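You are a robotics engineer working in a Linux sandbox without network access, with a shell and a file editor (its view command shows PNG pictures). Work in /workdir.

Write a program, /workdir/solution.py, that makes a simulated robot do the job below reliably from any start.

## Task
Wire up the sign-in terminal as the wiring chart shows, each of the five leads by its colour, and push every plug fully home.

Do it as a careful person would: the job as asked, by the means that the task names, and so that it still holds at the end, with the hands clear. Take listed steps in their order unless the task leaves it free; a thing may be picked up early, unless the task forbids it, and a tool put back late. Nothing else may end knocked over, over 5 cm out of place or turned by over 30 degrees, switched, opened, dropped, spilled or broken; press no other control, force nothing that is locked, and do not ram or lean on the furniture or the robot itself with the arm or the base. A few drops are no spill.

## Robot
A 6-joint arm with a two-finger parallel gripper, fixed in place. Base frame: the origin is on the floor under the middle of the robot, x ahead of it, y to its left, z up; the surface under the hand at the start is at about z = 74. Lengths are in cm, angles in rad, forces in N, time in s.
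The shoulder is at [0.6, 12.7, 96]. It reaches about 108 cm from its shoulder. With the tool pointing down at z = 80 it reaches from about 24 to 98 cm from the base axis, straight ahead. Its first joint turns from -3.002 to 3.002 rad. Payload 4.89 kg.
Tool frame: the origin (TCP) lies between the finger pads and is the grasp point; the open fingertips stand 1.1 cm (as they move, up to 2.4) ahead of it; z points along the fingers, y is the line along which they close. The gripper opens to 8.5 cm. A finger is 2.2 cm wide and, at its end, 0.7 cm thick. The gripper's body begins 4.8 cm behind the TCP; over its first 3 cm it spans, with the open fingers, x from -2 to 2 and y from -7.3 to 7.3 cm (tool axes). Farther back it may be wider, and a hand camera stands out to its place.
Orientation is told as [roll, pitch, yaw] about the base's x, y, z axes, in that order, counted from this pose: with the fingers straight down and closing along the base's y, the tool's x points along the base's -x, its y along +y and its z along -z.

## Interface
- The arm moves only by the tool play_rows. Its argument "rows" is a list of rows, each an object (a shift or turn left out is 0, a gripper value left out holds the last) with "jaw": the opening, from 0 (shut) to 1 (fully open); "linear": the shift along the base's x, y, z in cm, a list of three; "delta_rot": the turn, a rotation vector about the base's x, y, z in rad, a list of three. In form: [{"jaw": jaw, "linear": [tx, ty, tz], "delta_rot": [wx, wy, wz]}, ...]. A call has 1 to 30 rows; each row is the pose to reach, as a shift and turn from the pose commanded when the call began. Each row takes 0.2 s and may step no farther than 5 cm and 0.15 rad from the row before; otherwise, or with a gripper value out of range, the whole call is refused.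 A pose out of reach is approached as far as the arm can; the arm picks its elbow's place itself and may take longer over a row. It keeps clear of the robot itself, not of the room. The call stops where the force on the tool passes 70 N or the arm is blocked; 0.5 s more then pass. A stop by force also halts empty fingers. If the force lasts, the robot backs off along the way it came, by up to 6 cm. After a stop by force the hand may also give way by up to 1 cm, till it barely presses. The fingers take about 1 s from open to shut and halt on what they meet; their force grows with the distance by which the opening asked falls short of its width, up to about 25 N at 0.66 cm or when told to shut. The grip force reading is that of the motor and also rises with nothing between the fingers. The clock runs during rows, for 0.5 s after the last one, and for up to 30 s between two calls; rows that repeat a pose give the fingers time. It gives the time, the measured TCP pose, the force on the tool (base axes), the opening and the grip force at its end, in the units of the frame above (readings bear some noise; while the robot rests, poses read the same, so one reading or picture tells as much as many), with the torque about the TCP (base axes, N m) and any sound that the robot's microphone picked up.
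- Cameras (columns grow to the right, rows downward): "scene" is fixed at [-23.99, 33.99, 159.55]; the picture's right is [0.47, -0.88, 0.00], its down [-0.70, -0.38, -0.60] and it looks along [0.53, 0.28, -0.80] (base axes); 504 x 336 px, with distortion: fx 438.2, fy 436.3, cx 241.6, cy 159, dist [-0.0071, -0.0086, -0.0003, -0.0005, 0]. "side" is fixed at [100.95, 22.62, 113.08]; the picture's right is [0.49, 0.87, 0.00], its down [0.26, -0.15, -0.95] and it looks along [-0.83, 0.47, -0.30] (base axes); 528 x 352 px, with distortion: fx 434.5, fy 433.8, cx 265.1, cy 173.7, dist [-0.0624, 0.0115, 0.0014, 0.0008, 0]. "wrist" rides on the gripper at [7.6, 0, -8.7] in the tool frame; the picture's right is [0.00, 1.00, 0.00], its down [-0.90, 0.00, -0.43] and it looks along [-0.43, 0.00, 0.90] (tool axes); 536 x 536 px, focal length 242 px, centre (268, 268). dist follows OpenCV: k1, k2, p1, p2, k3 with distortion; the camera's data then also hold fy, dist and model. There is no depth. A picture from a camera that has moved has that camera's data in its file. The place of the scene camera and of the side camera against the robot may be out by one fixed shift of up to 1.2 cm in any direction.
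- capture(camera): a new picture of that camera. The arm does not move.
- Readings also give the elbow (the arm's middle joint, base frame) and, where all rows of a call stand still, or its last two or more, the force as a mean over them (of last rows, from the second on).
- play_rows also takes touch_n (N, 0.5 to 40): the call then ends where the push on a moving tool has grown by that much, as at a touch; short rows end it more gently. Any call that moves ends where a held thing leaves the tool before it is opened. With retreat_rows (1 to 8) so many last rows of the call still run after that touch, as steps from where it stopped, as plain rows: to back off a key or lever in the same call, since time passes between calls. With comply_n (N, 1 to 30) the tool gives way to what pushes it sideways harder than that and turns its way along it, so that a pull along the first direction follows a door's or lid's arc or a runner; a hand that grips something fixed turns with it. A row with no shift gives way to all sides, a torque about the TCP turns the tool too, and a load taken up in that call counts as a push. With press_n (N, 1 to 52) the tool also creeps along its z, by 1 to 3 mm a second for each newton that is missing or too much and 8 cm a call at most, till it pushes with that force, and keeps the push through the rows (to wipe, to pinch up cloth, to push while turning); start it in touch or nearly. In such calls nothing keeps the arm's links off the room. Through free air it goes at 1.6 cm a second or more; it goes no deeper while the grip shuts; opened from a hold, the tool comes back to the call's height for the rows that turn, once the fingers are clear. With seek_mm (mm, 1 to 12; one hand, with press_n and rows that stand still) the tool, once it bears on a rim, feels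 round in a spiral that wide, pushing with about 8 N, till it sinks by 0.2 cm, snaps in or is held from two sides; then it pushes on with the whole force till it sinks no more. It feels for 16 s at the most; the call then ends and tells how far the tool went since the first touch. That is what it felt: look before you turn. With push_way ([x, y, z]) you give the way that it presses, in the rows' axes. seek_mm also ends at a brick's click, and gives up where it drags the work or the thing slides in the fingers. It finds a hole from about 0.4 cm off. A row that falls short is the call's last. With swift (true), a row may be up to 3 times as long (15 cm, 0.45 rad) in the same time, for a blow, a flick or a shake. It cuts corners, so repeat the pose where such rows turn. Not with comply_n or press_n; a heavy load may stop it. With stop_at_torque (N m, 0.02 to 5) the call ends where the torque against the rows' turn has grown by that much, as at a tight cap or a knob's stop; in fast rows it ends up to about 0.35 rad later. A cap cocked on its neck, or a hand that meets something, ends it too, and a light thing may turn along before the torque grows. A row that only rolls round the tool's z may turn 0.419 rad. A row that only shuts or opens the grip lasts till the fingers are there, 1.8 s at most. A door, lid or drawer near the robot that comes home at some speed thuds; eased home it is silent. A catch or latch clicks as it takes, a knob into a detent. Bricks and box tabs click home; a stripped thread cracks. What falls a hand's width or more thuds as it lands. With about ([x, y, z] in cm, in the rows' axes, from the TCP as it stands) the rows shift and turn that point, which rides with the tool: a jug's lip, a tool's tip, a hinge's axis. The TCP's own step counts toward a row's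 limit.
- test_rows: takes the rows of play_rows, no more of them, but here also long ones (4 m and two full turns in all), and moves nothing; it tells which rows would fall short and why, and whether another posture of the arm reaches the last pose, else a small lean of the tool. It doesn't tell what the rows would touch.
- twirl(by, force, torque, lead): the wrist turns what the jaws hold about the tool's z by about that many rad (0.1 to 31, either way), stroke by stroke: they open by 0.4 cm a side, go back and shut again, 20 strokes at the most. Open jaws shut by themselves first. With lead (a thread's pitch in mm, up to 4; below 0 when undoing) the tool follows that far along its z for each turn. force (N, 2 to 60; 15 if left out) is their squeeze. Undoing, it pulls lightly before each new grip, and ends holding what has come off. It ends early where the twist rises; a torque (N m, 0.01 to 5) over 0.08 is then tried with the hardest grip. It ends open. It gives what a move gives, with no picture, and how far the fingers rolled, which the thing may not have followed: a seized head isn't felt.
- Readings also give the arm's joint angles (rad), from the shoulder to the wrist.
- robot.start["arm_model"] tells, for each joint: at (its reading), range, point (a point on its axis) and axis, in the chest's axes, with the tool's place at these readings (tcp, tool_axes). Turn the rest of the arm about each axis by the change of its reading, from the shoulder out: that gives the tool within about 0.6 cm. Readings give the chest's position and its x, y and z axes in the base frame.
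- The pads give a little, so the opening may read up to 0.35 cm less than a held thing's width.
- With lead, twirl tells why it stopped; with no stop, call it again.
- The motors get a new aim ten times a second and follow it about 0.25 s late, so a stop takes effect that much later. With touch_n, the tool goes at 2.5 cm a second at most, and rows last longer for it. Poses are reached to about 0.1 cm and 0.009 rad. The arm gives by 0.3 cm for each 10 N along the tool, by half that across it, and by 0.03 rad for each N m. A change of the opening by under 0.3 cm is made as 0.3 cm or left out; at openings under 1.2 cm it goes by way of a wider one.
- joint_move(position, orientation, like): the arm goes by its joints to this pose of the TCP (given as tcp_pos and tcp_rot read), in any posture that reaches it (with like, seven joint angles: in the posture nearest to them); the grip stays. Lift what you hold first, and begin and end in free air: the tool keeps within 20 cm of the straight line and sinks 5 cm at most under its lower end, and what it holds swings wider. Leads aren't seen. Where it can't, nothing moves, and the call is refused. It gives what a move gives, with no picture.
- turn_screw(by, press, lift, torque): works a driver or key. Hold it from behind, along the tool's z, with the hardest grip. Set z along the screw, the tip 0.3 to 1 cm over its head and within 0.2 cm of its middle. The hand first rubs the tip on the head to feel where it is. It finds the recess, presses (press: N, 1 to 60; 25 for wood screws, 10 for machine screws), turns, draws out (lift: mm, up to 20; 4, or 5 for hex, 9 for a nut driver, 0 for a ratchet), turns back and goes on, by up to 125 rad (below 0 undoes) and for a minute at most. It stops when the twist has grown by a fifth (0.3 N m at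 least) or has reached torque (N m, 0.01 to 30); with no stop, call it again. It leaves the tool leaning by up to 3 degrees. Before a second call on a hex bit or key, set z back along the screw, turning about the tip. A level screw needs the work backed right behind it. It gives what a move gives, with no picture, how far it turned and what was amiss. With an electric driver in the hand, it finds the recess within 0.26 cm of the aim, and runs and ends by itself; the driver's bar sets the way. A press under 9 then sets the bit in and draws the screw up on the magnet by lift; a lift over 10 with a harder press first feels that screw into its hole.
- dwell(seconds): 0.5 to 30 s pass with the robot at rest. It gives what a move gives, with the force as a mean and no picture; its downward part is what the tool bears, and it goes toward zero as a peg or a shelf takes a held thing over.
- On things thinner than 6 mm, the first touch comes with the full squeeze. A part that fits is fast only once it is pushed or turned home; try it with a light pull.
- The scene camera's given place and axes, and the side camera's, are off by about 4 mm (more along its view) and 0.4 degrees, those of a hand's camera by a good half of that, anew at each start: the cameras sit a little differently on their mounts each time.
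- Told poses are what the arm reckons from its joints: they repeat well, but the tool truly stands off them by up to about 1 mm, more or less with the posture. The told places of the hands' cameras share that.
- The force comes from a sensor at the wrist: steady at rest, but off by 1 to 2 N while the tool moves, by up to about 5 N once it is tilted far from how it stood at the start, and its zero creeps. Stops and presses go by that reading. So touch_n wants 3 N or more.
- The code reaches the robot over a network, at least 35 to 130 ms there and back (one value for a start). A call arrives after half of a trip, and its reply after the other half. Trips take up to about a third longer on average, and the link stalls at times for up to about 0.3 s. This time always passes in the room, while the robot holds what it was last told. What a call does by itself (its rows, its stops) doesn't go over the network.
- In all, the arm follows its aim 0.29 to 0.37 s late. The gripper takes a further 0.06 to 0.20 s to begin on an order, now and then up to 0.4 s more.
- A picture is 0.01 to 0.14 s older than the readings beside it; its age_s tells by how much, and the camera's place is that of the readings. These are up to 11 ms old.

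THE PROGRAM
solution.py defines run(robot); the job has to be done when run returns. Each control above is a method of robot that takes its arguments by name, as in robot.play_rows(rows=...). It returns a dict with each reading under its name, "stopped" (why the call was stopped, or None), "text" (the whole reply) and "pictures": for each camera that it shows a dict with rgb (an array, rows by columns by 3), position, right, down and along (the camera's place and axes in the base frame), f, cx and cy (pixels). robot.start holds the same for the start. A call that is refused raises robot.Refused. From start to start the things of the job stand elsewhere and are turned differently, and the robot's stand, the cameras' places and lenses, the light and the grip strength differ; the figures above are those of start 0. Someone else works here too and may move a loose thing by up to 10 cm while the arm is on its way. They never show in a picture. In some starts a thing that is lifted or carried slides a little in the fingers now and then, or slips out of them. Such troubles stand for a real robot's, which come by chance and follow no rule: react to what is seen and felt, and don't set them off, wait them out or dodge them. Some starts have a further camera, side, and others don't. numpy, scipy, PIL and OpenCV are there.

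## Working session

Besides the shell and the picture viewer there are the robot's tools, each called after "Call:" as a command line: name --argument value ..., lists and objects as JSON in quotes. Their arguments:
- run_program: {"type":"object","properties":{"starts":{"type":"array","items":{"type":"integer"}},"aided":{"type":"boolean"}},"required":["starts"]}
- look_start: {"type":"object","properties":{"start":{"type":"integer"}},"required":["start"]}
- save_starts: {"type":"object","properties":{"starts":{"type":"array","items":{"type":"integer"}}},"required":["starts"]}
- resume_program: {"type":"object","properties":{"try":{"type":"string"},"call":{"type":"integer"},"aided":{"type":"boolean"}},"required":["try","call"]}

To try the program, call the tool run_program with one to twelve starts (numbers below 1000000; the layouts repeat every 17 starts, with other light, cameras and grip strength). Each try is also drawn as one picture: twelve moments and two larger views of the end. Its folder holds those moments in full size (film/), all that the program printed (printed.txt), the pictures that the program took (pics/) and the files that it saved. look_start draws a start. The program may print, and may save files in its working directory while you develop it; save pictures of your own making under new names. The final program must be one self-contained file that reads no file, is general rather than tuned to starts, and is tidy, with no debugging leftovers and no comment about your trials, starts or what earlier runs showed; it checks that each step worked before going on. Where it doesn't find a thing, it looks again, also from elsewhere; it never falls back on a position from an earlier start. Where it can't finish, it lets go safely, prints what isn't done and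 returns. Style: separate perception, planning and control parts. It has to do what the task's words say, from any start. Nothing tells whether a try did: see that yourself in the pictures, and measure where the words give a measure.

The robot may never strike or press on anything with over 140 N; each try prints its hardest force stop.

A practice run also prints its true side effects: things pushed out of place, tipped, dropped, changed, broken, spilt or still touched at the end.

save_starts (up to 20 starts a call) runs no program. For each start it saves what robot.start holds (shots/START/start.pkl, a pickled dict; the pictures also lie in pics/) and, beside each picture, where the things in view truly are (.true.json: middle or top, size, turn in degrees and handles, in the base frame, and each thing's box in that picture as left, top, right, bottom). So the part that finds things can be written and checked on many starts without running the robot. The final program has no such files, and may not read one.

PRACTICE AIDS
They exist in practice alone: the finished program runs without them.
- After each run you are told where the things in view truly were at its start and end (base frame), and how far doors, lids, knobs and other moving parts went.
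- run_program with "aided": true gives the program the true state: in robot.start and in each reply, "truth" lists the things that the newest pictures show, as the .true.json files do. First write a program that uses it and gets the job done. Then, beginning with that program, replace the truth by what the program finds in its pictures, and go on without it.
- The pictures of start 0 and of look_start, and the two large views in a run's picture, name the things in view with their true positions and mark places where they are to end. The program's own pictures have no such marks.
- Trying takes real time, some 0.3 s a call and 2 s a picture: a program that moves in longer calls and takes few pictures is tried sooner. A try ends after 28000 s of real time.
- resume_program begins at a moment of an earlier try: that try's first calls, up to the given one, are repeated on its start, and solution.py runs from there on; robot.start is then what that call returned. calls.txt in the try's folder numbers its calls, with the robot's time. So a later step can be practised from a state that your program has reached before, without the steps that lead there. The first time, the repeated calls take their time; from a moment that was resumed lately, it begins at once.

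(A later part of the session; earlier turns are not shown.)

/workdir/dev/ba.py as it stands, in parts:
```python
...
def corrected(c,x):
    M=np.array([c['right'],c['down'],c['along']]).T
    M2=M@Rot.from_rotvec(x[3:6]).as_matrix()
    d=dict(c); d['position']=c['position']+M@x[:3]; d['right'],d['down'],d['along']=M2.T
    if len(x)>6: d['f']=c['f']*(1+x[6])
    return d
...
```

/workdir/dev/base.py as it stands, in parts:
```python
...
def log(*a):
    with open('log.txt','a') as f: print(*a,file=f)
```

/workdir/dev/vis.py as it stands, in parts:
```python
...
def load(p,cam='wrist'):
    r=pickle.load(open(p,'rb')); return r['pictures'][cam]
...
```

```bash
mkdir -p /workdir/src; cd /workdir/src
cat > p0_head.py <<'EOF'
"""Wire up the sign-in terminal as its wiring chart shows.

The hand camera is calibrated on the scene, the chart and the labels are read and the ports are measured. Then, plug
by plug: look over the table, pick a plug that lies free (or pull one free), check how it sits in the fingers and push
it home. At the end every port is inspected. Lengths are in cm, angles in rad, forces in N, all in the base frame.
"""
import itertools
from dataclasses import dataclass, field, replace
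from functools import cached_property, lru_cache

import cv2
import numpy as np
from scipy.ndimage import map_coordinates
from scipy.optimize import least_squares, linear_sum_assignment
from scipy.spatial.transform import Rotation

EOF
cat > p1_model.py <<'EOF'

# ======================================================================================================================
# Models of the robot and of the equipment
# ======================================================================================================================

UP = np.array([0.0, 0.0, 1.0])
TOOL_DOWN = np.diag([-1.0, 1.0, -1.0])
CAMERA_IN_TOOL = np.array([7.6, 0.0, -8.7])
CAMERA_TILT = 0.445
FULL_OPENING = 8.5
PAD_HALF_WIDTH = 1.1
PAD_THICKNESS = 0.75
ROUGH_TABLE_HEIGHT = 74.0

TERMINAL_TITLE = 'SIGN-IN TERMINAL'
TERMINAL_LABELS = ('PRINTER', 'READER', 'CHIME', 'NET', 'POWER')
DEVICE_NAMES = ('BADGE PRINTER', 'CARD READER', 'DOOR CHIME', 'NETWORK BOX', 'POWER PACK')
HUES = {'red': 2, 'yellow': 50, 'green': 130, 'blue': 217}
COLOURS = (*HUES, 'black')
TERMINAL_HEIGHT = 6.0
TERMINAL_HALF_WIDTH = 12.5
TITLE_SETBACK = 2.0
PORT_HEIGHT = 3.0
LABEL_HEIGHT = 4.9
BODY_LENGTH, BODY_HEIGHT, BODY_ROUNDING = 2.8, 1.2, 0.12
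BOOT_LENGTH = 1.0
CABLE_RADIUS = 0.2
CABLE_LENGTH = 40.0


@dataclass(frozen=True)
class Kind:
    """A kind of connector: the size of its socket, the width of the plug's body and the length of its tip."""
    socket: tuple
    is_round: bool
    width: float
    tip: float


KINDS = (Kind((1.3, 0.52), False, 1.7, 0.9), Kind((1.25, 0.87), False, 1.4, 1.3),
         Kind((0.42, 0.42), True, 1.4, 1.4), Kind((0.62, 0.62), True, 1.4, 1.0))


class JobError(Exception):
    """The job cannot go on."""


def unit(vector):
    return vector / np.linalg.norm(vector, axis=-1, keepdims=True)


def level(heading):
    """The horizontal unit vector at this heading."""
    return np.array([np.cos(heading), np.sin(heading), 0.0])


def nearest_turn(angle, reference):
    """The angle plus the whole turns that bring it nearest to the reference."""
    return reference + (angle - reference + np.pi) % (2 * np.pi) - np.pi


def attitude(heading, rise, roll):
    """Axes whose x points at the heading, raised by `rise`, and that are rolled about that x."""
    return Rotation.from_euler('ZYX', [heading, -rise, roll]).as_matrix()


def cuboid(xs, ys, zs):
    return np.array(list(itertools.product(xs, ys, zs)), float)


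@dataclass(frozen=True)
class Pose:
    """A pose of the tool. The hand camera looks along the heading; with a lean the fingers point that way too."""
    position: np.ndarray
    heading: float
    lean: float = 0.0
    roll: float = 0.0

    @cached_property
    def axes(self):
        return attitude(self.heading, self.lean, self.roll) @ TOOL_DOWN

    def to_base(self, points):
        return self.position + np.asarray(points) @ self.axes.T

    def to_tool(self, points):
        return (np.asarray(points) - self.position) @ self.axes

    def shifted(self, shift):
        return replace(self, position=self.position + shift)

    def placing(self, in_tool, at):
        """This attitude, moved so that a point of the tool lies at the given place."""
        return replace(self, position=at - self.axes @ in_tool)

    def towards(self, other, share):
        return Pose(*(a + (b - a) * share for a, b in zip((self.position, self.heading, self.lean, self.roll),
                                                          (other.position, other.heading, other.lean, other.roll))))


def fingertip(opening):
    """How far the fingertips stand ahead of the TCP at this opening."""
    return np.sqrt(5.75 ** 2 - (opening / 2 - 0.55) ** 2) - 3.28


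def gripper_parts(opening):
    """The corners of convex parts that enclose the gripper, in the tool frame."""
    half, tip = opening / 2, fingertip(opening)
    swing = 0.8 * (1 - opening / FULL_OPENING)
    knuckle = (3.06 + 3.15 * np.cos(swing) + 0.38 * np.sin(swing), -8.35 + 3.15 * np.sin(swing))
    finger = [cuboid((-PAD_HALF_WIDTH, PAD_HALF_WIDTH), (half, half + PAD_THICKNESS), (tip - 3.8, tip)),
              cuboid((-0.9, 0.9), (half, half + 1.45), (tip - 3.8, tip - 1.0)),
              np.vstack([cuboid((-1.4, 1.4), (half, half + 1.6), (tip - 3.6,)),
                         cuboid((-1.4, 1.4), (half, half + 3.2), (tip - 4.7, tip - 5.7))]),
              np.vstack([cuboid((-2, 2), (half + 0.1, half + 1.45), (tip - 3.8, tip - 5)),
                         cuboid((-2, 2), (0.6, 2), (-7.75,))]),
              np.vstack([cuboid((-1.2, 1.2), (half + 1.9, half + 3.2), (tip - 5.1,)),
                         cuboid((-1.2, 1.2), (3, knuckle[0] + 0.7), (knuckle[1] - 0.7, knuckle[1] + 0.3))])]
    return finger + [part * [1, -1, 1] for part in finger] + [cuboid((-3.2, 3.2), (-3.8, 3.8), (-8.5, -6.2))]


@dataclass(frozen=True)
class Row:
    """The line of the box fronts: its middle on the table, and the heading that points into the fronts."""
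    origin: np.ndarray
    heading: float

    @property
    def inward(self):
        return level(self.heading)

    @property
    def right(self):
        return level(self.heading - np.pi / 2)

    @property
    def table(self):
        return self.origin[2]

    def point(self, right, inward, up):
        return self.origin + right * self.right + inward * self.inward + up * UP

    def coordinates(self, points):
        return (np.asarray(points) - self.origin) @ np.array([self.right, self.inward, UP]).T


@dataclass(eq=False)
class Port:
    """A socket, the height of its box, the colour that the chart gives it and whether it has its plug."""
    name: str
    position: np.ndarray
    kind: Kind
    box_height: float
    colour: str
    filled: bool = False


@dataclass(frozen=True)
class Plug:
    """A plug: the middle of its body, and axes whose x points to its tip."""
    colour: str
    kind: Kind
    centre: np.ndarray
    axes: np.ndarray
    support: float = 0.0

    @property
    def heading(self):
        return np.arctan2(self.axes[1, 0], self.axes[0, 0])

    @property
    def rise(self):
        return np.arcsin(self.axes[2, 0])

    @property
    def tip(self):
        return self.along(BODY_LENGTH / 2 + self.kind.tip)

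    @property
    def tail(self):
        return self.along(-BODY_LENGTH / 2 - BOOT_LENGTH)

    def along(self, distance):
        return self.centre + distance * self.axes[:, 0]

    def corners(self, margin=0.0):
        half = np.array([BODY_LENGTH, self.kind.width, BODY_HEIGHT]) / 2 + margin
        return self.centre + (cuboid((-1, 1), (-1, 1), (-1, 1)) * half) @ self.axes.T

    def carried(self, start, end):
        """Where the plug is once the tool that holds it has gone from one pose to another."""
        return replace(self, centre=end.to_base(start.to_tool(self.centre)), axes=end.axes @ start.axes.T @ self.axes)

EOF
cat > p2_survey.py <<'EOF'

# ======================================================================================================================
# Perception: pictures and the hand camera's calibration
# ======================================================================================================================

@dataclass(frozen=True)
class Sheet:
    """A grid on a plane, as a picture shows it: the first cell's place, the ways across and down, the cell size."""
    corner: np.ndarray
    across: np.ndarray
    down: np.ndarray
    shape: tuple
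    cell: float

    @classmethod
    def around(cls, centre, across, down, width, height, cell):
        return cls(centre - across * width / 2 - down * height / 2, across, down,
                   (round(height / cell) + 1, round(width / cell) + 1), cell)

    def point(self, column, row):
        return self.corner + self.cell * (np.multiply.outer(column, self.across) + np.multiply.outer(row, self.down))

    def index(self, points):
        return (np.asarray(points) - self.corner) @ np.array([self.across, self.down]).T / self.cell

    @cached_property
    def points(self):
        return self.point(*np.meshgrid(np.arange(self.shape[1]), np.arange(self.shape[0])))


class View:
    """A picture with its pinhole camera. `mount` corrects the camera's told place and axes."""

    def __init__(self, shot, mount=np.zeros(6), tool=None, opening=FULL_OPENING):
        told = np.array([shot['right'], shot['down'], shot['along']]).T
        self.shot, self.tool, self.opening = shot, tool, opening
        self.rgb = np.asarray(shot['rgb'])
        self.centre = shot['position'] + told @ mount[:3]
        self.axes = told @ Rotation.from_rotvec(mount[3:]).as_matrix()
        self.focal, self.middle = shot['f'], np.array([shot['cx'], shot['cy']]) - 0.5

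    def remounted(self, mount):
        return View(self.shot, mount, self.tool, self.opening)

    def project(self, points):
        local = (np.asarray(points) - self.centre) @ self.axes
        return self.middle + self.focal * local[..., :2] / np.maximum(local[..., 2:], 0.3)

    def rays(self, pixels):
        slope = (np.asarray(pixels, float) - self.middle) / self.focal
        return unit(np.concatenate([slope, np.ones_like(slope[..., :1])], -1) @ self.axes.T)

    def at_height(self, pixels, height):
        """Where the pixels' rays meet a level plane; far away for rays that do not."""
        rays = self.rays(pixels)
        return self.centre + rays * (self.centre[2] - height) / np.maximum(-rays[..., 2:], 1e-3)

    def sample(self, image, points, interpolation=cv2.INTER_LINEAR):
        """The values of an image of this view at a grid of points, 0 outside of the picture."""
        return cv2.remap(image, self.project(points).astype(np.float32), None, interpolation)

    def silhouette(self, parts, margin=0):
        """The mask of convex parts, each given by its corners."""
        mask = np.zeros(self.rgb.shape[:2], np.uint8)
        for corners in parts:
            cv2.fillConvexPoly(mask, cv2.convexHull(self.project(corners).round().astype(np.int32)), 1)
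        return cv2.dilate(mask, np.ones((2 * margin + 1,) * 2, np.uint8)) > 0

    @cached_property
    def pixels(self):
        return np.stack(np.meshgrid(np.arange(self.rgb.shape[1]), np.arange(self.rgb.shape[0])), -1)

    @cached_property
    def grey(self):
        return self.rgb.astype(np.float32).mean(2)

    @cached_property
    def unhidden(self):
        """1 where the gripper is not in the way."""
        parts = [self.tool.to_base(part) for part in gripper_parts(self.opening)]
        return (~self.silhouette(parts, margin=5)).astype(np.uint8)

    @cached_property
    def features(self):
        large = cv2.resize(self.grey.astype(np.uint8), None, fx=2, fy=2, interpolation=cv2.INTER_CUBIC)
        mask = cv2.resize(self.unhidden, None, fx=2, fy=2, interpolation=cv2.INTER_NEAREST)
        points, descriptors = cv2.SIFT_create(1500, contrastThreshold=0.02).detectAndCompute(large, mask)
        return np.array([point.pt for point in points]).reshape(-1, 2) / 2 - 0.375, descriptors


def match_features(first, second):
    """The pixels of the two views that show the same spots."""
    (points_a, descriptors_a), (points_b, descriptors_b) = first.features, second.features
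    pairs = []
    if min(len(points_a), len(points_b)) >= 2:
        pairs = [(best.queryIdx, best.trainIdx) for best, other in
                 cv2.BFMatcher().knnMatch(descriptors_a, descriptors_b, k=2) if best.distance < 0.7 * other.distance]
    pairs = np.array(pairs, int).reshape(-1, 2)
    return points_a[pairs[:, 0]], points_b[pairs[:, 1]]


def epipolar_errors(first, second, pixels_a, pixels_b):
    rays_a, rays_b, base = first.rays(pixels_a), second.rays(pixels_b), second.centre - first.centre
    normal_a, normal_b = np.cross(base, rays_a), np.cross(base, rays_b)
    return first.focal * (normal_a * rays_b).sum(1) / np.sqrt((normal_a ** 2).sum(1) + (normal_b ** 2).sum(1))


def calibrate_mount(views):
    """The correction of the camera's mount that makes the views agree best, or None if they do not fix it."""
    matches = []
    for i, j in itertools.combinations(range(len(views)), 2):
        if np.linalg.norm(views[i].centre - views[j].centre) > 3:
            pixels_a, pixels_b = match_features(views[i], views[j])
            plausible = np.abs(epipolar_errors(views[i], views[j], pixels_a, pixels_b)) < 8
            matches.append((i, j, pixels_a[plausible], pixels_b[plausible]))

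    def errors(mount):
        cameras = [view.remounted(mount) for view in views]
        return np.concatenate([epipolar_errors(cameras[i], cameras[j], a, b) for i, j, a, b in matches])

    if sum(len(match[2]) for match in matches) < 300:
        return None
    rough = least_squares(errors, np.zeros(6), loss='soft_l1', x_scale='jac').x
    fit = least_squares(errors, rough, loss='cauchy', f_scale=0.3, x_scale='jac')
    return fit.x if np.median(np.abs(fit.fun)) < 0.5 and np.abs(fit.x[:3]).max() < 1.2 else None


def meeting_point(centres, rays, weights):
    """The point nearest to several rays."""
    across = (np.eye(3) - rays[:, :, None] * rays[:, None, :]) * np.asarray(weights)[:, None, None]
    return np.linalg.solve(across.sum(0), np.einsum('nij,nj->i', across, centres))


# ======================================================================================================================
# Perception: lettering, ports and the wiring chart
# ======================================================================================================================

LETTER_WIDTHS = {' ': 0.278, 'I': 0.278, '-': 0.333, 'M': 0.833, 'W': 0.944, **dict.fromkeys('FLT', 0.611),
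                 **dict.fromkeys('EPSVXY', 0.667), **dict.fromkeys('ABCDHKNRU', 0.722), **dict.fromkeys('GO', 0.778)}
DRAWING_SIZE = 60


@lru_cache(None)
def draw_text(text):
    """Centred lines of bold sans-serif capitals, white on black, with DRAWING_SIZE pixels to the em."""
    lines = text.split('\n')
    lengths = [sum(LETTER_WIDTHS[letter] for letter in line) for line in lines]
    width, height = max(lengths) + 0.5, 1.08 * len(lines) + 0.1
    canvas = np.zeros((round(height * DRAWING_SIZE), round(width * DRAWING_SIZE)), np.uint8)
    for number, (line, length) in enumerate(zip(lines, lengths)):
        left = (width - length) / 2
        for letter in line:
            glyph = cv2.putText(np.zeros((160, 160), np.uint8), letter, (10, 130), cv2.FONT_HERSHEY_SIMPLEX, 5, 1)
            strokes = np.argwhere(glyph).astype(float)
            if len(strokes):
                strokes = (strokes - (strokes.min(0) + strokes.max(0)) / 2) / np.maximum(np.ptp(strokes, axis=0), 1)
                extent = (0.58, LETTER_WIDTHS[letter] - (0.15 if letter in 'ATVWXY' else 0.24))
                middle = (0.59 + 1.08 * number, left + LETTER_WIDTHS[letter] / 2)
                canvas[tuple(((strokes * extent + middle) * DRAWING_SIZE).round().astype(int).T)] = 1
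            left += LETTER_WIDTHS[letter]
    return cv2.dilate(canvas, cv2.getStructuringElement(cv2.MORPH_ELLIPSE, (9, 9))).astype(np.float32)


def shrink(drawing, factor):
    small = cv2.resize(drawing, None, fx=factor, fy=factor, interpolation=cv2.INTER_AREA)
    return cv2.GaussianBlur(small, (0, 0), 0.8)


def text_patterns(text, smallest, largest, cell):
    """The text at type sizes from smallest to largest."""
    sizes = np.geomspace(smallest, largest, round(np.log(largest / smallest) / 0.04) + 1)
    return [shrink(draw_text(text), size / cell / DRAWING_SIZE) for size in sizes]


def socket_patterns(kind, cell):
    """A socket with its bright rim, as it looks on a light, a grey and a black front."""
    x, y = np.abs(np.meshgrid(np.arange(-25, 26) * cell, np.arange(-19, 20) * cell))
    half_width, half_height = np.array(kind.socket) / 2
    outside = np.hypot(x, y) - half_width if kind.is_round else np.maximum(x - half_width, y - half_height)
    hole, with_rim = (np.clip(0.5 - (outside - rim) / cell, 0, 1) for rim in (0, 0.08))
    return [cv2.GaussianBlur((front * (1 - with_rim) + with_rim - hole).astype(np.float32), (0, 0), 0.06 / cell)
            for front in (1.2, 0.5, 0.1)]


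def best_match(image, seen, patterns, either_sign=True):
    """The best correlation of a pattern with the seen part of an image, and the column and row of its middle."""
    best = (0.0, 0.0, 0.0)
    for pattern in patterns:
        if pattern.shape[0] + 2 > image.shape[0] or pattern.shape[1] + 2 > image.shape[1]:
            continue
        scores = cv2.matchTemplate(image, pattern, cv2.TM_CCOEFF_NORMED)
        whole = cv2.erode(seen, np.ones(pattern.shape, np.uint8), anchor=(0, 0))[:scores.shape[0], :scores.shape[1]]
        scores = (np.abs(scores) if either_sign else scores) * whole
        row, column = np.add(np.unravel_index(scores[1:-1, 1:-1].argmax(), scores[1:-1, 1:-1].shape), 1)
        if scores[row, column] > best[0]:
            offsets = [np.clip((after - before) / (2 * max(2 * peak - before - after, 1e-6)), -0.5, 0.5)
                       for before, peak, after in (scores[row, column - 1:column + 2], scores[row - 1:row + 2, column])]
            best = (scores[row, column], column + offsets[0] + (pattern.shape[1] - 1) / 2,
                    row + offsets[1] + (pattern.shape[0] - 1) / 2)
    return best


def sight(view, sheet, patterns, either_sign=True):
    """The best match on a sheet as one view shows it: its score and its place."""
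    seen = view.sample(view.unhidden, sheet.points, cv2.INTER_NEAREST)
    score, column, row = best_match(view.sample(view.grey, sheet.points), seen, patterns, either_sign)
    return score, sheet.point(column, row)


def locate(views, sheet, patterns, slack, either_sign=True, least_score=0.45):
    """Triangulate a pattern that lies parallel to a sheet and near it. Gives its place (or None) and its score."""
    sightings = [(view.centre, *sight(view, sheet, patterns, either_sign)) for view in views]
    sightings = [sighting for sighting in sightings if sighting[1] > least_score]
    if len(sightings) < 2:
        return None, 0.0
    centres, scores, places = (np.array(column) for column in zip(*sightings))
    rays, weights = unit(places - centres), scores ** 4 / ((places - centres) ** 2).sum(1)
    best = np.zeros(len(rays), bool)
    for pair in map(list, itertools.combinations(range(len(rays)), 2)):
        if rays[pair[0]] @ rays[pair[1]] < 0.985:
            point = meeting_point(centres[pair], rays[pair], weights[pair])
            agree = np.linalg.norm(np.cross(rays, point - centres), axis=1) < slack
            near = abs((point - sheet.corner) @ np.cross(sheet.across, sheet.down)) < 10 * slack
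            if near and agree[pair].all() and weights[agree].sum() > weights[best].sum():
                best = agree
    if not best.any():
        return None, 0.0
    return meeting_point(centres[best], rays[best], weights[best]), np.sort(scores[best])[-2:].mean()


def colour_classes(rgb, least_saturation):
    """For each pixel of a white-balanced image, 1 + the index in COLOURS of its hue; 0 where it is not colourful."""
    hue, saturation, value = cv2.split(cv2.cvtColor(rgb.astype(np.float32), cv2.COLOR_RGB2HSV))
    classes = np.zeros(hue.shape, np.uint8)
    colourful = (saturation > least_saturation) & (saturation * value > 0.07)
    for number, centre in enumerate(HUES.values(), 1):
        classes[colourful & (np.abs((hue - centre + 180) % 360 - 180) < (24 if centre < 90 else 36))] = number
    return classes


def colourful_spot(view):
    """Roughly where a fixed camera sees the leads on the table, or None."""
    classes = colour_classes(view.rgb / np.median(view.rgb, axis=(0, 1)), 0.4)
    spots = [np.median(view.at_height(view.pixels[classes == number], ROUGH_TABLE_HEIGHT), axis=0)
             for number in range(1, len(HUES) + 1) if (classes == number).sum() > 20]
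    return np.median(spots, axis=0) if spots else None


def find_terminal(view):
    """A rough Row from the title on the terminal's top, or None."""
    top = ROUGH_TABLE_HEIGHT + TERMINAL_HEIGHT

    def search(centre, headings, width, height, cell):
        patterns = text_patterns(TERMINAL_TITLE, 2.13, 2.13, cell)
        return max(((*sight(view, Sheet.around(centre, level(heading - np.pi / 2), -level(heading), width, height, cell),
                            patterns, either_sign=False), heading) for heading in headings), key=lambda hit: hit[0])

    middle = view.at_height(view.middle * [1, 0.7], top)
    _, place, heading = search(middle, np.radians(np.arange(-180, 180, 3)), 110, 110, 0.35)
    score, place, heading = search(place, heading + np.radians(np.arange(-4, 4.1, 0.5)), 25, 7, 0.15)
    if score < 0.6:
        return None
    return Row(place - TITLE_SETBACK * level(heading) - TERMINAL_HEIGHT * UP, heading)


def find_socket(views, row, guess):
    """The place and kind of the socket near a guess, or (None, None)."""
    views = sorted(views, key=lambda view: np.linalg.norm(view.centre - guess))[:4]
    sheet = Sheet.around(guess, row.right, -UP, 3.6, 2.8, 0.04)
    finds = [(*locate(views, sheet, socket_patterns(kind, sheet.cell), 0.12, either_sign=False), kind) for kind in KINDS]
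    place, _, kind = max(finds, key=lambda find: find[1])
    return (None, None) if place is None else (place, kind)


def find_ports(views, row, wiring):
    """The exact Row and the two ports of each chart line. Gives the names that were not found as well."""
    ports, missing = [], []
    front = Sheet.around(row.point(0, 0, LABEL_HEIGHT), row.right, -UP, 2 * TERMINAL_HALF_WIDTH + 3, 4, 0.07)
    tops = Sheet.around(row.point(0, 4, TERMINAL_HEIGHT), row.right, -row.inward, 110, 13, 0.1)
    labels = {label: locate(views, front, text_patterns(label, 0.85, 1.2, front.cell), 0.2)[0] for label, _, _ in wiring}
    found = [place for place in labels.values() if place is not None]
    if len(found) < 2:
        return row, ports, list(labels)
    _, depth, height = np.median(row.coordinates(found), axis=0)
    row = Row(row.point(0, depth, height - LABEL_HEIGHT), row.heading)
    for label, colour, device in wiring:
        lettering = text_patterns(device.replace(' ', '\n'), 0.8, 2.3, tops.cell)
        device_top = locate([view for view in views if view.centre[2] > row.table + 18], tops, lettering, 0.3)[0]
        for name, mark in ((label, labels[label]), (device, device_top)):
            if mark is not None:
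                right, _, height = row.coordinates(mark)
                place, kind = find_socket(views, row, row.point(right, 0, PORT_HEIGHT))
            if mark is None or place is None:
                missing.append(name)
            else:
                ports.append(Port(name, place, kind, max(height, TERMINAL_HEIGHT), colour))
    if len(ports) > 2:
        right, depth, height = row.coordinates([port.position for port in ports]).T
        slope, offset = np.polyfit(right, depth, 1)
        row = Row(row.point(0, offset, np.median(height) - PORT_HEIGHT), row.heading + np.arctan(slope))
    return row, ports, missing


def find_chart(views, row):
    """A sheet on the upright board behind the terminal, or None."""
    points = []
    for first, second in itertools.combinations(views, 2):
        pixels_a, pixels_b = match_features(first, second)
        good = np.abs(epipolar_errors(first, second, pixels_a, pixels_b)) < 0.8
        points += [meeting_point(np.array([first.centre, second.centre]), np.array(rays), (1, 1))
                   for rays in zip(first.rays(pixels_a[good]), second.rays(pixels_b[good])) if rays[0] @ rays[1] < 0.995]
    points = np.array(points).reshape(-1, 3)
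    right, depth, height = row.coordinates(points).T
    points = points[(np.abs(right) < 50) & (depth > 0) & (depth < 45) & (height > 8.5) & (height < 40)]
    if len(points) < 20:
        return None
    corners = points[np.random.default_rng(0).integers(len(points), size=(3, 200))]
    normals = np.cross(corners[1] - corners[0], corners[2] - corners[0])
    on_board = max((np.abs((points - corner) @ unit(normal)) < 0.4 for corner, normal in zip(corners[0], normals)
                    if np.linalg.norm(normal) > 1), key=np.sum)
    middle = points[on_board].mean(0)
    normal = np.linalg.svd(points[on_board] - middle, full_matrices=False)[2][2]
    normal *= np.sign(normal @ row.inward)
    across = unit(np.cross(normal, UP))
    return Sheet.around(middle, across, np.cross(normal, across), 60, 36, 0.12)


def read_chart(view, sheet):
    """The chart's lines as (terminal label, colour, device name), or None if this view does not show them clearly."""
    rgb = view.sample(view.rgb, sheet.points).astype(np.float32)
    seen = view.sample(view.unhidden, sheet.points, cv2.INTER_NEAREST)
    rgb /= np.maximum(np.median(rgb[rgb.shape[0] // 3:-rgb.shape[0] // 3, rgb.shape[1] // 3:-rgb.shape[1] // 3],
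                                axis=(0, 1)), 1)
    classes = colour_classes(rgb, 0.35)
    paper = cv2.morphologyEx(rgb.max(2), cv2.MORPH_CLOSE, np.ones((round(1.5 / sheet.cell), 1), np.uint8))
    classes[(classes == 0) & (rgb.max(2) < 0.5 * paper)] = len(COLOURS)
    bars = []
    for number in range(1, len(COLOURS) + 1):
        long_runs = cv2.morphologyEx((classes == number) * seen, cv2.MORPH_OPEN,
                                     np.ones((1, round(5 / sheet.cell)), np.uint8))
        _, _, boxes, middles = cv2.connectedComponentsWithStats(long_runs)
        if len(boxes) < 2:
            return None
        largest = 1 + boxes[1:, cv2.CC_STAT_AREA].argmax()
        bars.append((boxes[largest, 0], boxes[largest, 0] + boxes[largest, 2], middles[largest, 1]))

    def read_column(words, ends, side, width):
        boxes = [Sheet.around(sheet.point(end, bar[2]) + side * width / 2 * sheet.across, sheet.across, sheet.down,
                              width + 2, 4.2, sheet.cell) for end, bar in zip(ends, bars)]
        scores = np.array([[sight(view, box, text_patterns(word, 1.4, 2.6, sheet.cell))[0] for word in words]
                           for box in boxes])
        rows, chosen = linear_sum_assignment(-scores)
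        return [words[index] for index in chosen] if scores[rows, chosen].min() > 0.55 else None

    labels = read_column(TERMINAL_LABELS, [bar[0] for bar in bars], -1, 11)
    devices = read_column(DEVICE_NAMES, [bar[1] for bar in bars], 1, 15)
    return list(zip(labels, COLOURS, devices)) if labels and devices else None

EOF
cd ../dev; cat > lib.py <<'EOF'
import glob, os
_src=''.join(open(f).read() for f in sorted(glob.glob('/workdir/src/p*.py')))
open('/workdir/dev/core.py','w').write(_src)
from core import *
import core, pickle, json, sys, time
np.set_printoptions(precision=2,suppress=True,linewidth=170)
def save(n,im): cv2.imwrite('/workdir/v/'+n+'.png',np.ascontiguousarray(im[:,:,::-1]) if im.ndim==3 else im)
def toolpose(shot):
    M=np.array([shot['right'],shot['down'],shot['along']]).T
    N=np.array([[0,1,0],[-.9026,0,-.4305],[-.4305,0,.9026]]).T
    R=M@N.T; h,p,r=Rotation.from_matrix(R@TOOL_DOWN).as_euler('ZYX')
    return Pose(shot['position']-R@np.array([7.56,0,-8.7]),h,-p,r)
def pv(f,mount=np.zeros(6),opening=8.5):
    s=pickle.load(open(f,'rb'))['pictures']['wrist']; return View(s,mount,toolpose(s),opening)
def grid(ims,n):
    h=max(i.shape[0] for i in ims); w=max(i.shape[1] for i in ims)
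    ims=[np.pad(i if i.ndim==3 else np.dstack([i]*3),((0,h-i.shape[0]),(0,w-i.shape[1]),(0,0))) for i in ims]
    ims+=[ims[0]*0]*(-len(ims)%n)
    return np.vstack([np.hstack(ims[i:i+n]) for i in range(0,len(ims),n)])
EOF
python3 -c "
from lib import *
for i in range(17):
    D=glob.glob(f'../runs/00[45]_start{i}')[0]
    st=pickle.load(open(f'../shots/{i}/start.pkl','rb'))
    t=time.time(); r=find_terminal(pv(D+'/over.pkl'))
    print(i,colourful_spot(View(st['pictures']['scene'])),r and (r.origin,round(np.degrees(r.heading),1)),round(time.time()-t,1))
v=pv(D+'/over.pkl'); v2=pv('../runs/007_start0/r1_pre.pkl',opening=3.28); v3=pv('../runs/007_start0/r1_lift.pkl',opening=1.72)
ims=[(x.rgb*np.where(x.unhidden[...,None],1,[2,1,1])).clip(0,255).astype(np.uint8) for x in (v,v2,v3)]
a=grid(ims,3); t=(draw_text('SIGN-IN TERMINAL BADGE PRINTER NETWORK BOX')*255).astype(np.uint8)
save('a',grid([a,t[:,:1600]],1)[:620])
"
```

```text
0 [32.32 64.34 74.  ] (array([26.04, 77.58, 74.  ]), np.float64(90.5)) 1.6
1 [39.22 52.9  74.  ] (array([30.96, 67.07, 74.  ]), np.float64(90.0)) 1.7
2 [30.4  50.17 74.  ] (array([35.89, 66.74, 74.  ]), np.float64(89.5)) 1.9
3 [37.26 58.7  74.  ] (array([36.14, 67.02, 74.  ]), np.float64(90.5)) 1.4
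4 [47.49 49.02 74.  ] (array([40.95, 71.75, 74.  ]), np.float64(90.0)) 1.8
5 [29.2  52.54 74.  ] None 1.6
6 [38.77 55.54 74.  ] (array([36.1 , 66.87, 74.  ]), np.float64(90.0)) 1.8
7 [47.85 55.68 74.  ] None 1.7
8 [10.97 48.44 74.  ] (array([30.73, 67.04, 74.  ]), np.float64(90.0)) 1.8
9 [35.8  53.83 74.  ] (array([46.04, 67.02, 74.  ]), np.float64(90.0)) 1.7
10 [50.08 59.06 74.  ] (array([35.73, 76.96, 74.  ]), np.float64(90.0)) 1.7
11 [44.69 47.18 74.  ] (array([35.91, 66.8 , 74.  ]), np.float64(90.0)) 1.7
12 [37.09 61.57 74.  ] None 1.7
13 [42.75 58.15 74.  ] None 1.5
14 [67.99 52.1  74.  ] (array([45.68, 67.  , 74.  ]), np.float64(90.0)) 1.5
15 [49.98 57.33 74.  ] (array([41.16, 66.71, 74.  ]), np.float64(90.0)) 1.9
16 [41.71 61.27 74.  ] None 1.6
```

View /workdir/v/a.png

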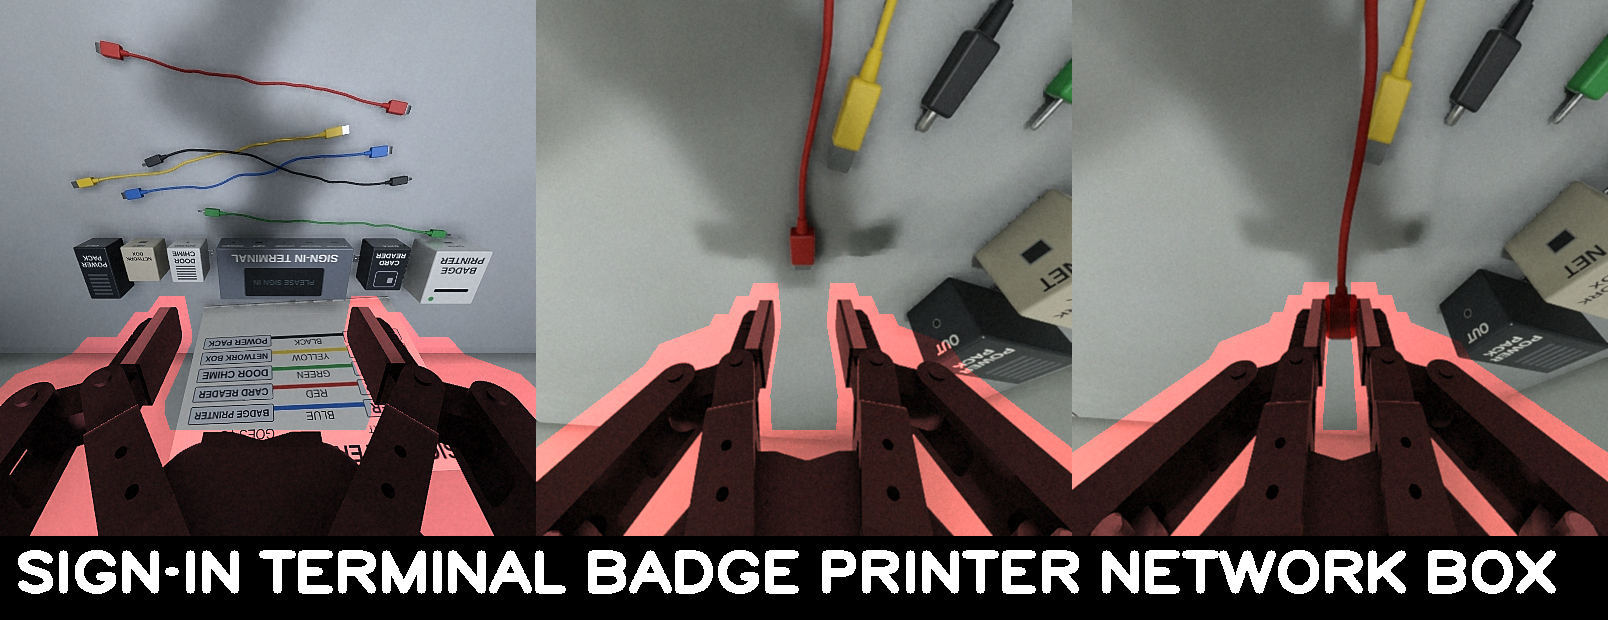

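```bash
cd /workdir && ls src dev runs && wc -l src/* dev/* && cat src/p0_head.py src/p1_model.py
```

```text
dev:
ba.py
base.py
core.py
fing.py
geo.py
lib.py
vis.py

runs:
002_start5
003_start0
004_start0
004_start1
004_start2
004_start3
004_start4
004_start5
004_start6
004_start7
004_start8
005_start10
005_start11
005_start12
005_start13
005_start14
005_start15
005_start16
005_start9
006_start0
006_start8
007_start0

src:
p0_head.py
p1_model.py
p2_survey.py
   16 src/p0_head.py
  193 src/p1_model.py
  358 src/p2_survey.py
   43 dev/ba.py
   33 dev/base.py
  567 dev/core.py
   36 dev/fing.py
   27 dev/geo.py
   19 dev/lib.py
   25 dev/vis.py
 1317 total
"""Wire up the sign-in terminal as its wiring chart shows.

The hand camera is calibrated on the scene, the chart and the labels are read and the ports are measured. Then, plug
by plug: look over the table, pick a plug that lies free (or pull one free), check how it sits in the fingers and push
it home. At the end every port is inspected. Lengths are in cm, angles in rad, forces in N, all in the base frame.
"""
import itertools
from dataclasses import dataclass, field, replace
from functools import cached_property, lru_cache

import cv2
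import numpy as np
from scipy.ndimage import map_coordinates
from scipy.optimize import least_squares, linear_sum_assignment
from scipy.spatial.transform import Rotation


# ======================================================================================================================
# Models of the robot and of the equipment
# ======================================================================================================================

UP = np.array([0.0, 0.0, 1.0])
TOOL_DOWN = np.diag([-1.0, 1.0, -1.0])
CAMERA_IN_TOOL = np.array([7.6, 0.0, -8.7])
CAMERA_TILT = 0.445
FULL_OPENING = 8.5
PAD_HALF_WIDTH = 1.1
PAD_THICKNESS = 0.75
ROUGH_TABLE_HEIGHT = 74.0

TERMINAL_TITLE = 'SIGN-IN TERMINAL'
TERMINAL_LABELS = ('PRINTER', 'READER', 'CHIME', 'NET', 'POWER')
DEVICE_NAMES = ('BADGE PRINTER', 'CARD READER', 'DOOR CHIME', 'NETWORK BOX', 'POWER PACK')
HUES = {'red': 2, 'yellow': 50, 'green': 130, 'blue': 217}
COLOURS = (*HUES, 'black')
TERMINAL_HEIGHT = 6.0
TERMINAL_HALF_WIDTH = 12.5
TITLE_SETBACK = 2.0
PORT_HEIGHT = 3.0
LABEL_HEIGHT = 4.9
BODY_LENGTH, BODY_HEIGHT, BODY_ROUNDING = 2.8, 1.2, 0.12
BOOT_LENGTH = 1.0
CABLE_RADIUS = 0.2
CABLE_LENGTH = 40.0


@dataclass(frozen=True)
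class Kind:
    """A kind of connector: the size of its socket, the width of the plug's body and the length of its tip."""
    socket: tuple
    is_round: bool
    width: float
    tip: float


KINDS = (Kind((1.3, 0.52), False, 1.7, 0.9), Kind((1.25, 0.87), False, 1.4, 1.3),
         Kind((0.42, 0.42), True, 1.4, 1.4), Kind((0.62, 0.62), True, 1.4, 1.0))


class JobError(Exception):
    """The job cannot go on."""


def unit(vector):
    return vector / np.linalg.norm(vector, axis=-1, keepdims=True)


def level(heading):
    """The horizontal unit vector at this heading."""
    return np.array([np.cos(heading), np.sin(heading), 0.0])


def nearest_turn(angle, reference):
    """The angle plus the whole turns that bring it nearest to the reference."""
    return reference + (angle - reference + np.pi) % (2 * np.pi) - np.pi


def attitude(heading, rise, roll):
    """Axes whose x points at the heading, raised by `rise`, and that are rolled about that x."""
    return Rotation.from_euler('ZYX', [heading, -rise, roll]).as_matrix()


def cuboid(xs, ys, zs):
    return np.array(list(itertools.product(xs, ys, zs)), float)


@dataclass(frozen=True)
class Pose:
    """A pose of the tool. The hand camera looks along the heading; with a lean the fingers point that way too."""
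    position: np.ndarray
    heading: float
    lean: float = 0.0
    roll: float = 0.0

    @cached_property
    def axes(self):
        return attitude(self.heading, self.lean, self.roll) @ TOOL_DOWN

    def to_base(self, points):
        return self.position + np.asarray(points) @ self.axes.T

    def to_tool(self, points):
        return (np.asarray(points) - self.position) @ self.axes

    def shifted(self, shift):
        return replace(self, position=self.position + shift)

    def placing(self, in_tool, at):
        """This attitude, moved so that a point of the tool lies at the given place."""
        return replace(self, position=at - self.axes @ in_tool)

    def towards(self, other, share):
        return Pose(*(a + (b - a) * share for a, b in zip((self.position, self.heading, self.lean, self.roll),
                                                          (other.position, other.heading, other.lean, other.roll))))


def fingertip(opening):
    """How far the fingertips stand ahead of the TCP at this opening."""
    return np.sqrt(5.75 ** 2 - (opening / 2 - 0.55) ** 2) - 3.28


def gripper_parts(opening):
    """The corners of convex parts that enclose the gripper, in the tool frame."""
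    half, tip = opening / 2, fingertip(opening)
    swing = 0.8 * (1 - opening / FULL_OPENING)
    knuckle = (3.06 + 3.15 * np.cos(swing) + 0.38 * np.sin(swing), -8.35 + 3.15 * np.sin(swing))
    finger = [cuboid((-PAD_HALF_WIDTH, PAD_HALF_WIDTH), (half, half + PAD_THICKNESS), (tip - 3.8, tip)),
              cuboid((-0.9, 0.9), (half, half + 1.45), (tip - 3.8, tip - 1.0)),
              np.vstack([cuboid((-1.4, 1.4), (half, half + 1.6), (tip - 3.6,)),
                         cuboid((-1.4, 1.4), (half, half + 3.2), (tip - 4.7, tip - 5.7))]),
              np.vstack([cuboid((-2, 2), (half + 0.1, half + 1.45), (tip - 3.8, tip - 5)),
                         cuboid((-2, 2), (0.6, 2), (-7.75,))]),
              np.vstack([cuboid((-1.2, 1.2), (half + 1.9, half + 3.2), (tip - 5.1,)),
                         cuboid((-1.2, 1.2), (3, knuckle[0] + 0.7), (knuckle[1] - 0.7, knuckle[1] + 0.3))])]
    return finger + [part * [1, -1, 1] for part in finger] + [cuboid((-3.2, 3.2), (-3.8, 3.8), (-8.5, -6.2))]


@dataclass(frozen=True)
class Row:
    """The line of the box fronts: its middle on the table, and the heading that points into the fronts."""
    origin: np.ndarray
    heading: float

    @property
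    def inward(self):
        return level(self.heading)

    @property
    def right(self):
        return level(self.heading - np.pi / 2)

    @property
    def table(self):
        return self.origin[2]

    def point(self, right, inward, up):
        return self.origin + right * self.right + inward * self.inward + up * UP

    def coordinates(self, points):
        return (np.asarray(points) - self.origin) @ np.array([self.right, self.inward, UP]).T


@dataclass(eq=False)
class Port:
    """A socket, the height of its box, the colour that the chart gives it and whether it has its plug."""
    name: str
    position: np.ndarray
    kind: Kind
    box_height: float
    colour: str
    filled: bool = False


@dataclass(frozen=True)
class Plug:
    """A plug: the middle of its body, and axes whose x points to its tip."""
    colour: str
    kind: Kind
    centre: np.ndarray
    axes: np.ndarray
    support: float = 0.0

    @property
    def heading(self):
        return np.arctan2(self.axes[1, 0], self.axes[0, 0])

    @property
    def rise(self):
        return np.arcsin(self.axes[2, 0])

    @property
    def tip(self):
        return self.along(BODY_LENGTH / 2 + self.kind.tip)

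    @property
    def tail(self):
        return self.along(-BODY_LENGTH / 2 - BOOT_LENGTH)

    def along(self, distance):
        return self.centre + distance * self.axes[:, 0]

    def corners(self, margin=0.0):
        half = np.array([BODY_LENGTH, self.kind.width, BODY_HEIGHT]) / 2 + margin
        return self.centre + (cuboid((-1, 1), (-1, 1), (-1, 1)) * half) @ self.axes.T

    def carried(self, start, end):
        """Where the plug is once the tool that holds it has gone from one pose to another."""
        return replace(self, centre=end.to_base(start.to_tool(self.centre)), axes=end.axes @ start.axes.T @ self.axes)
```

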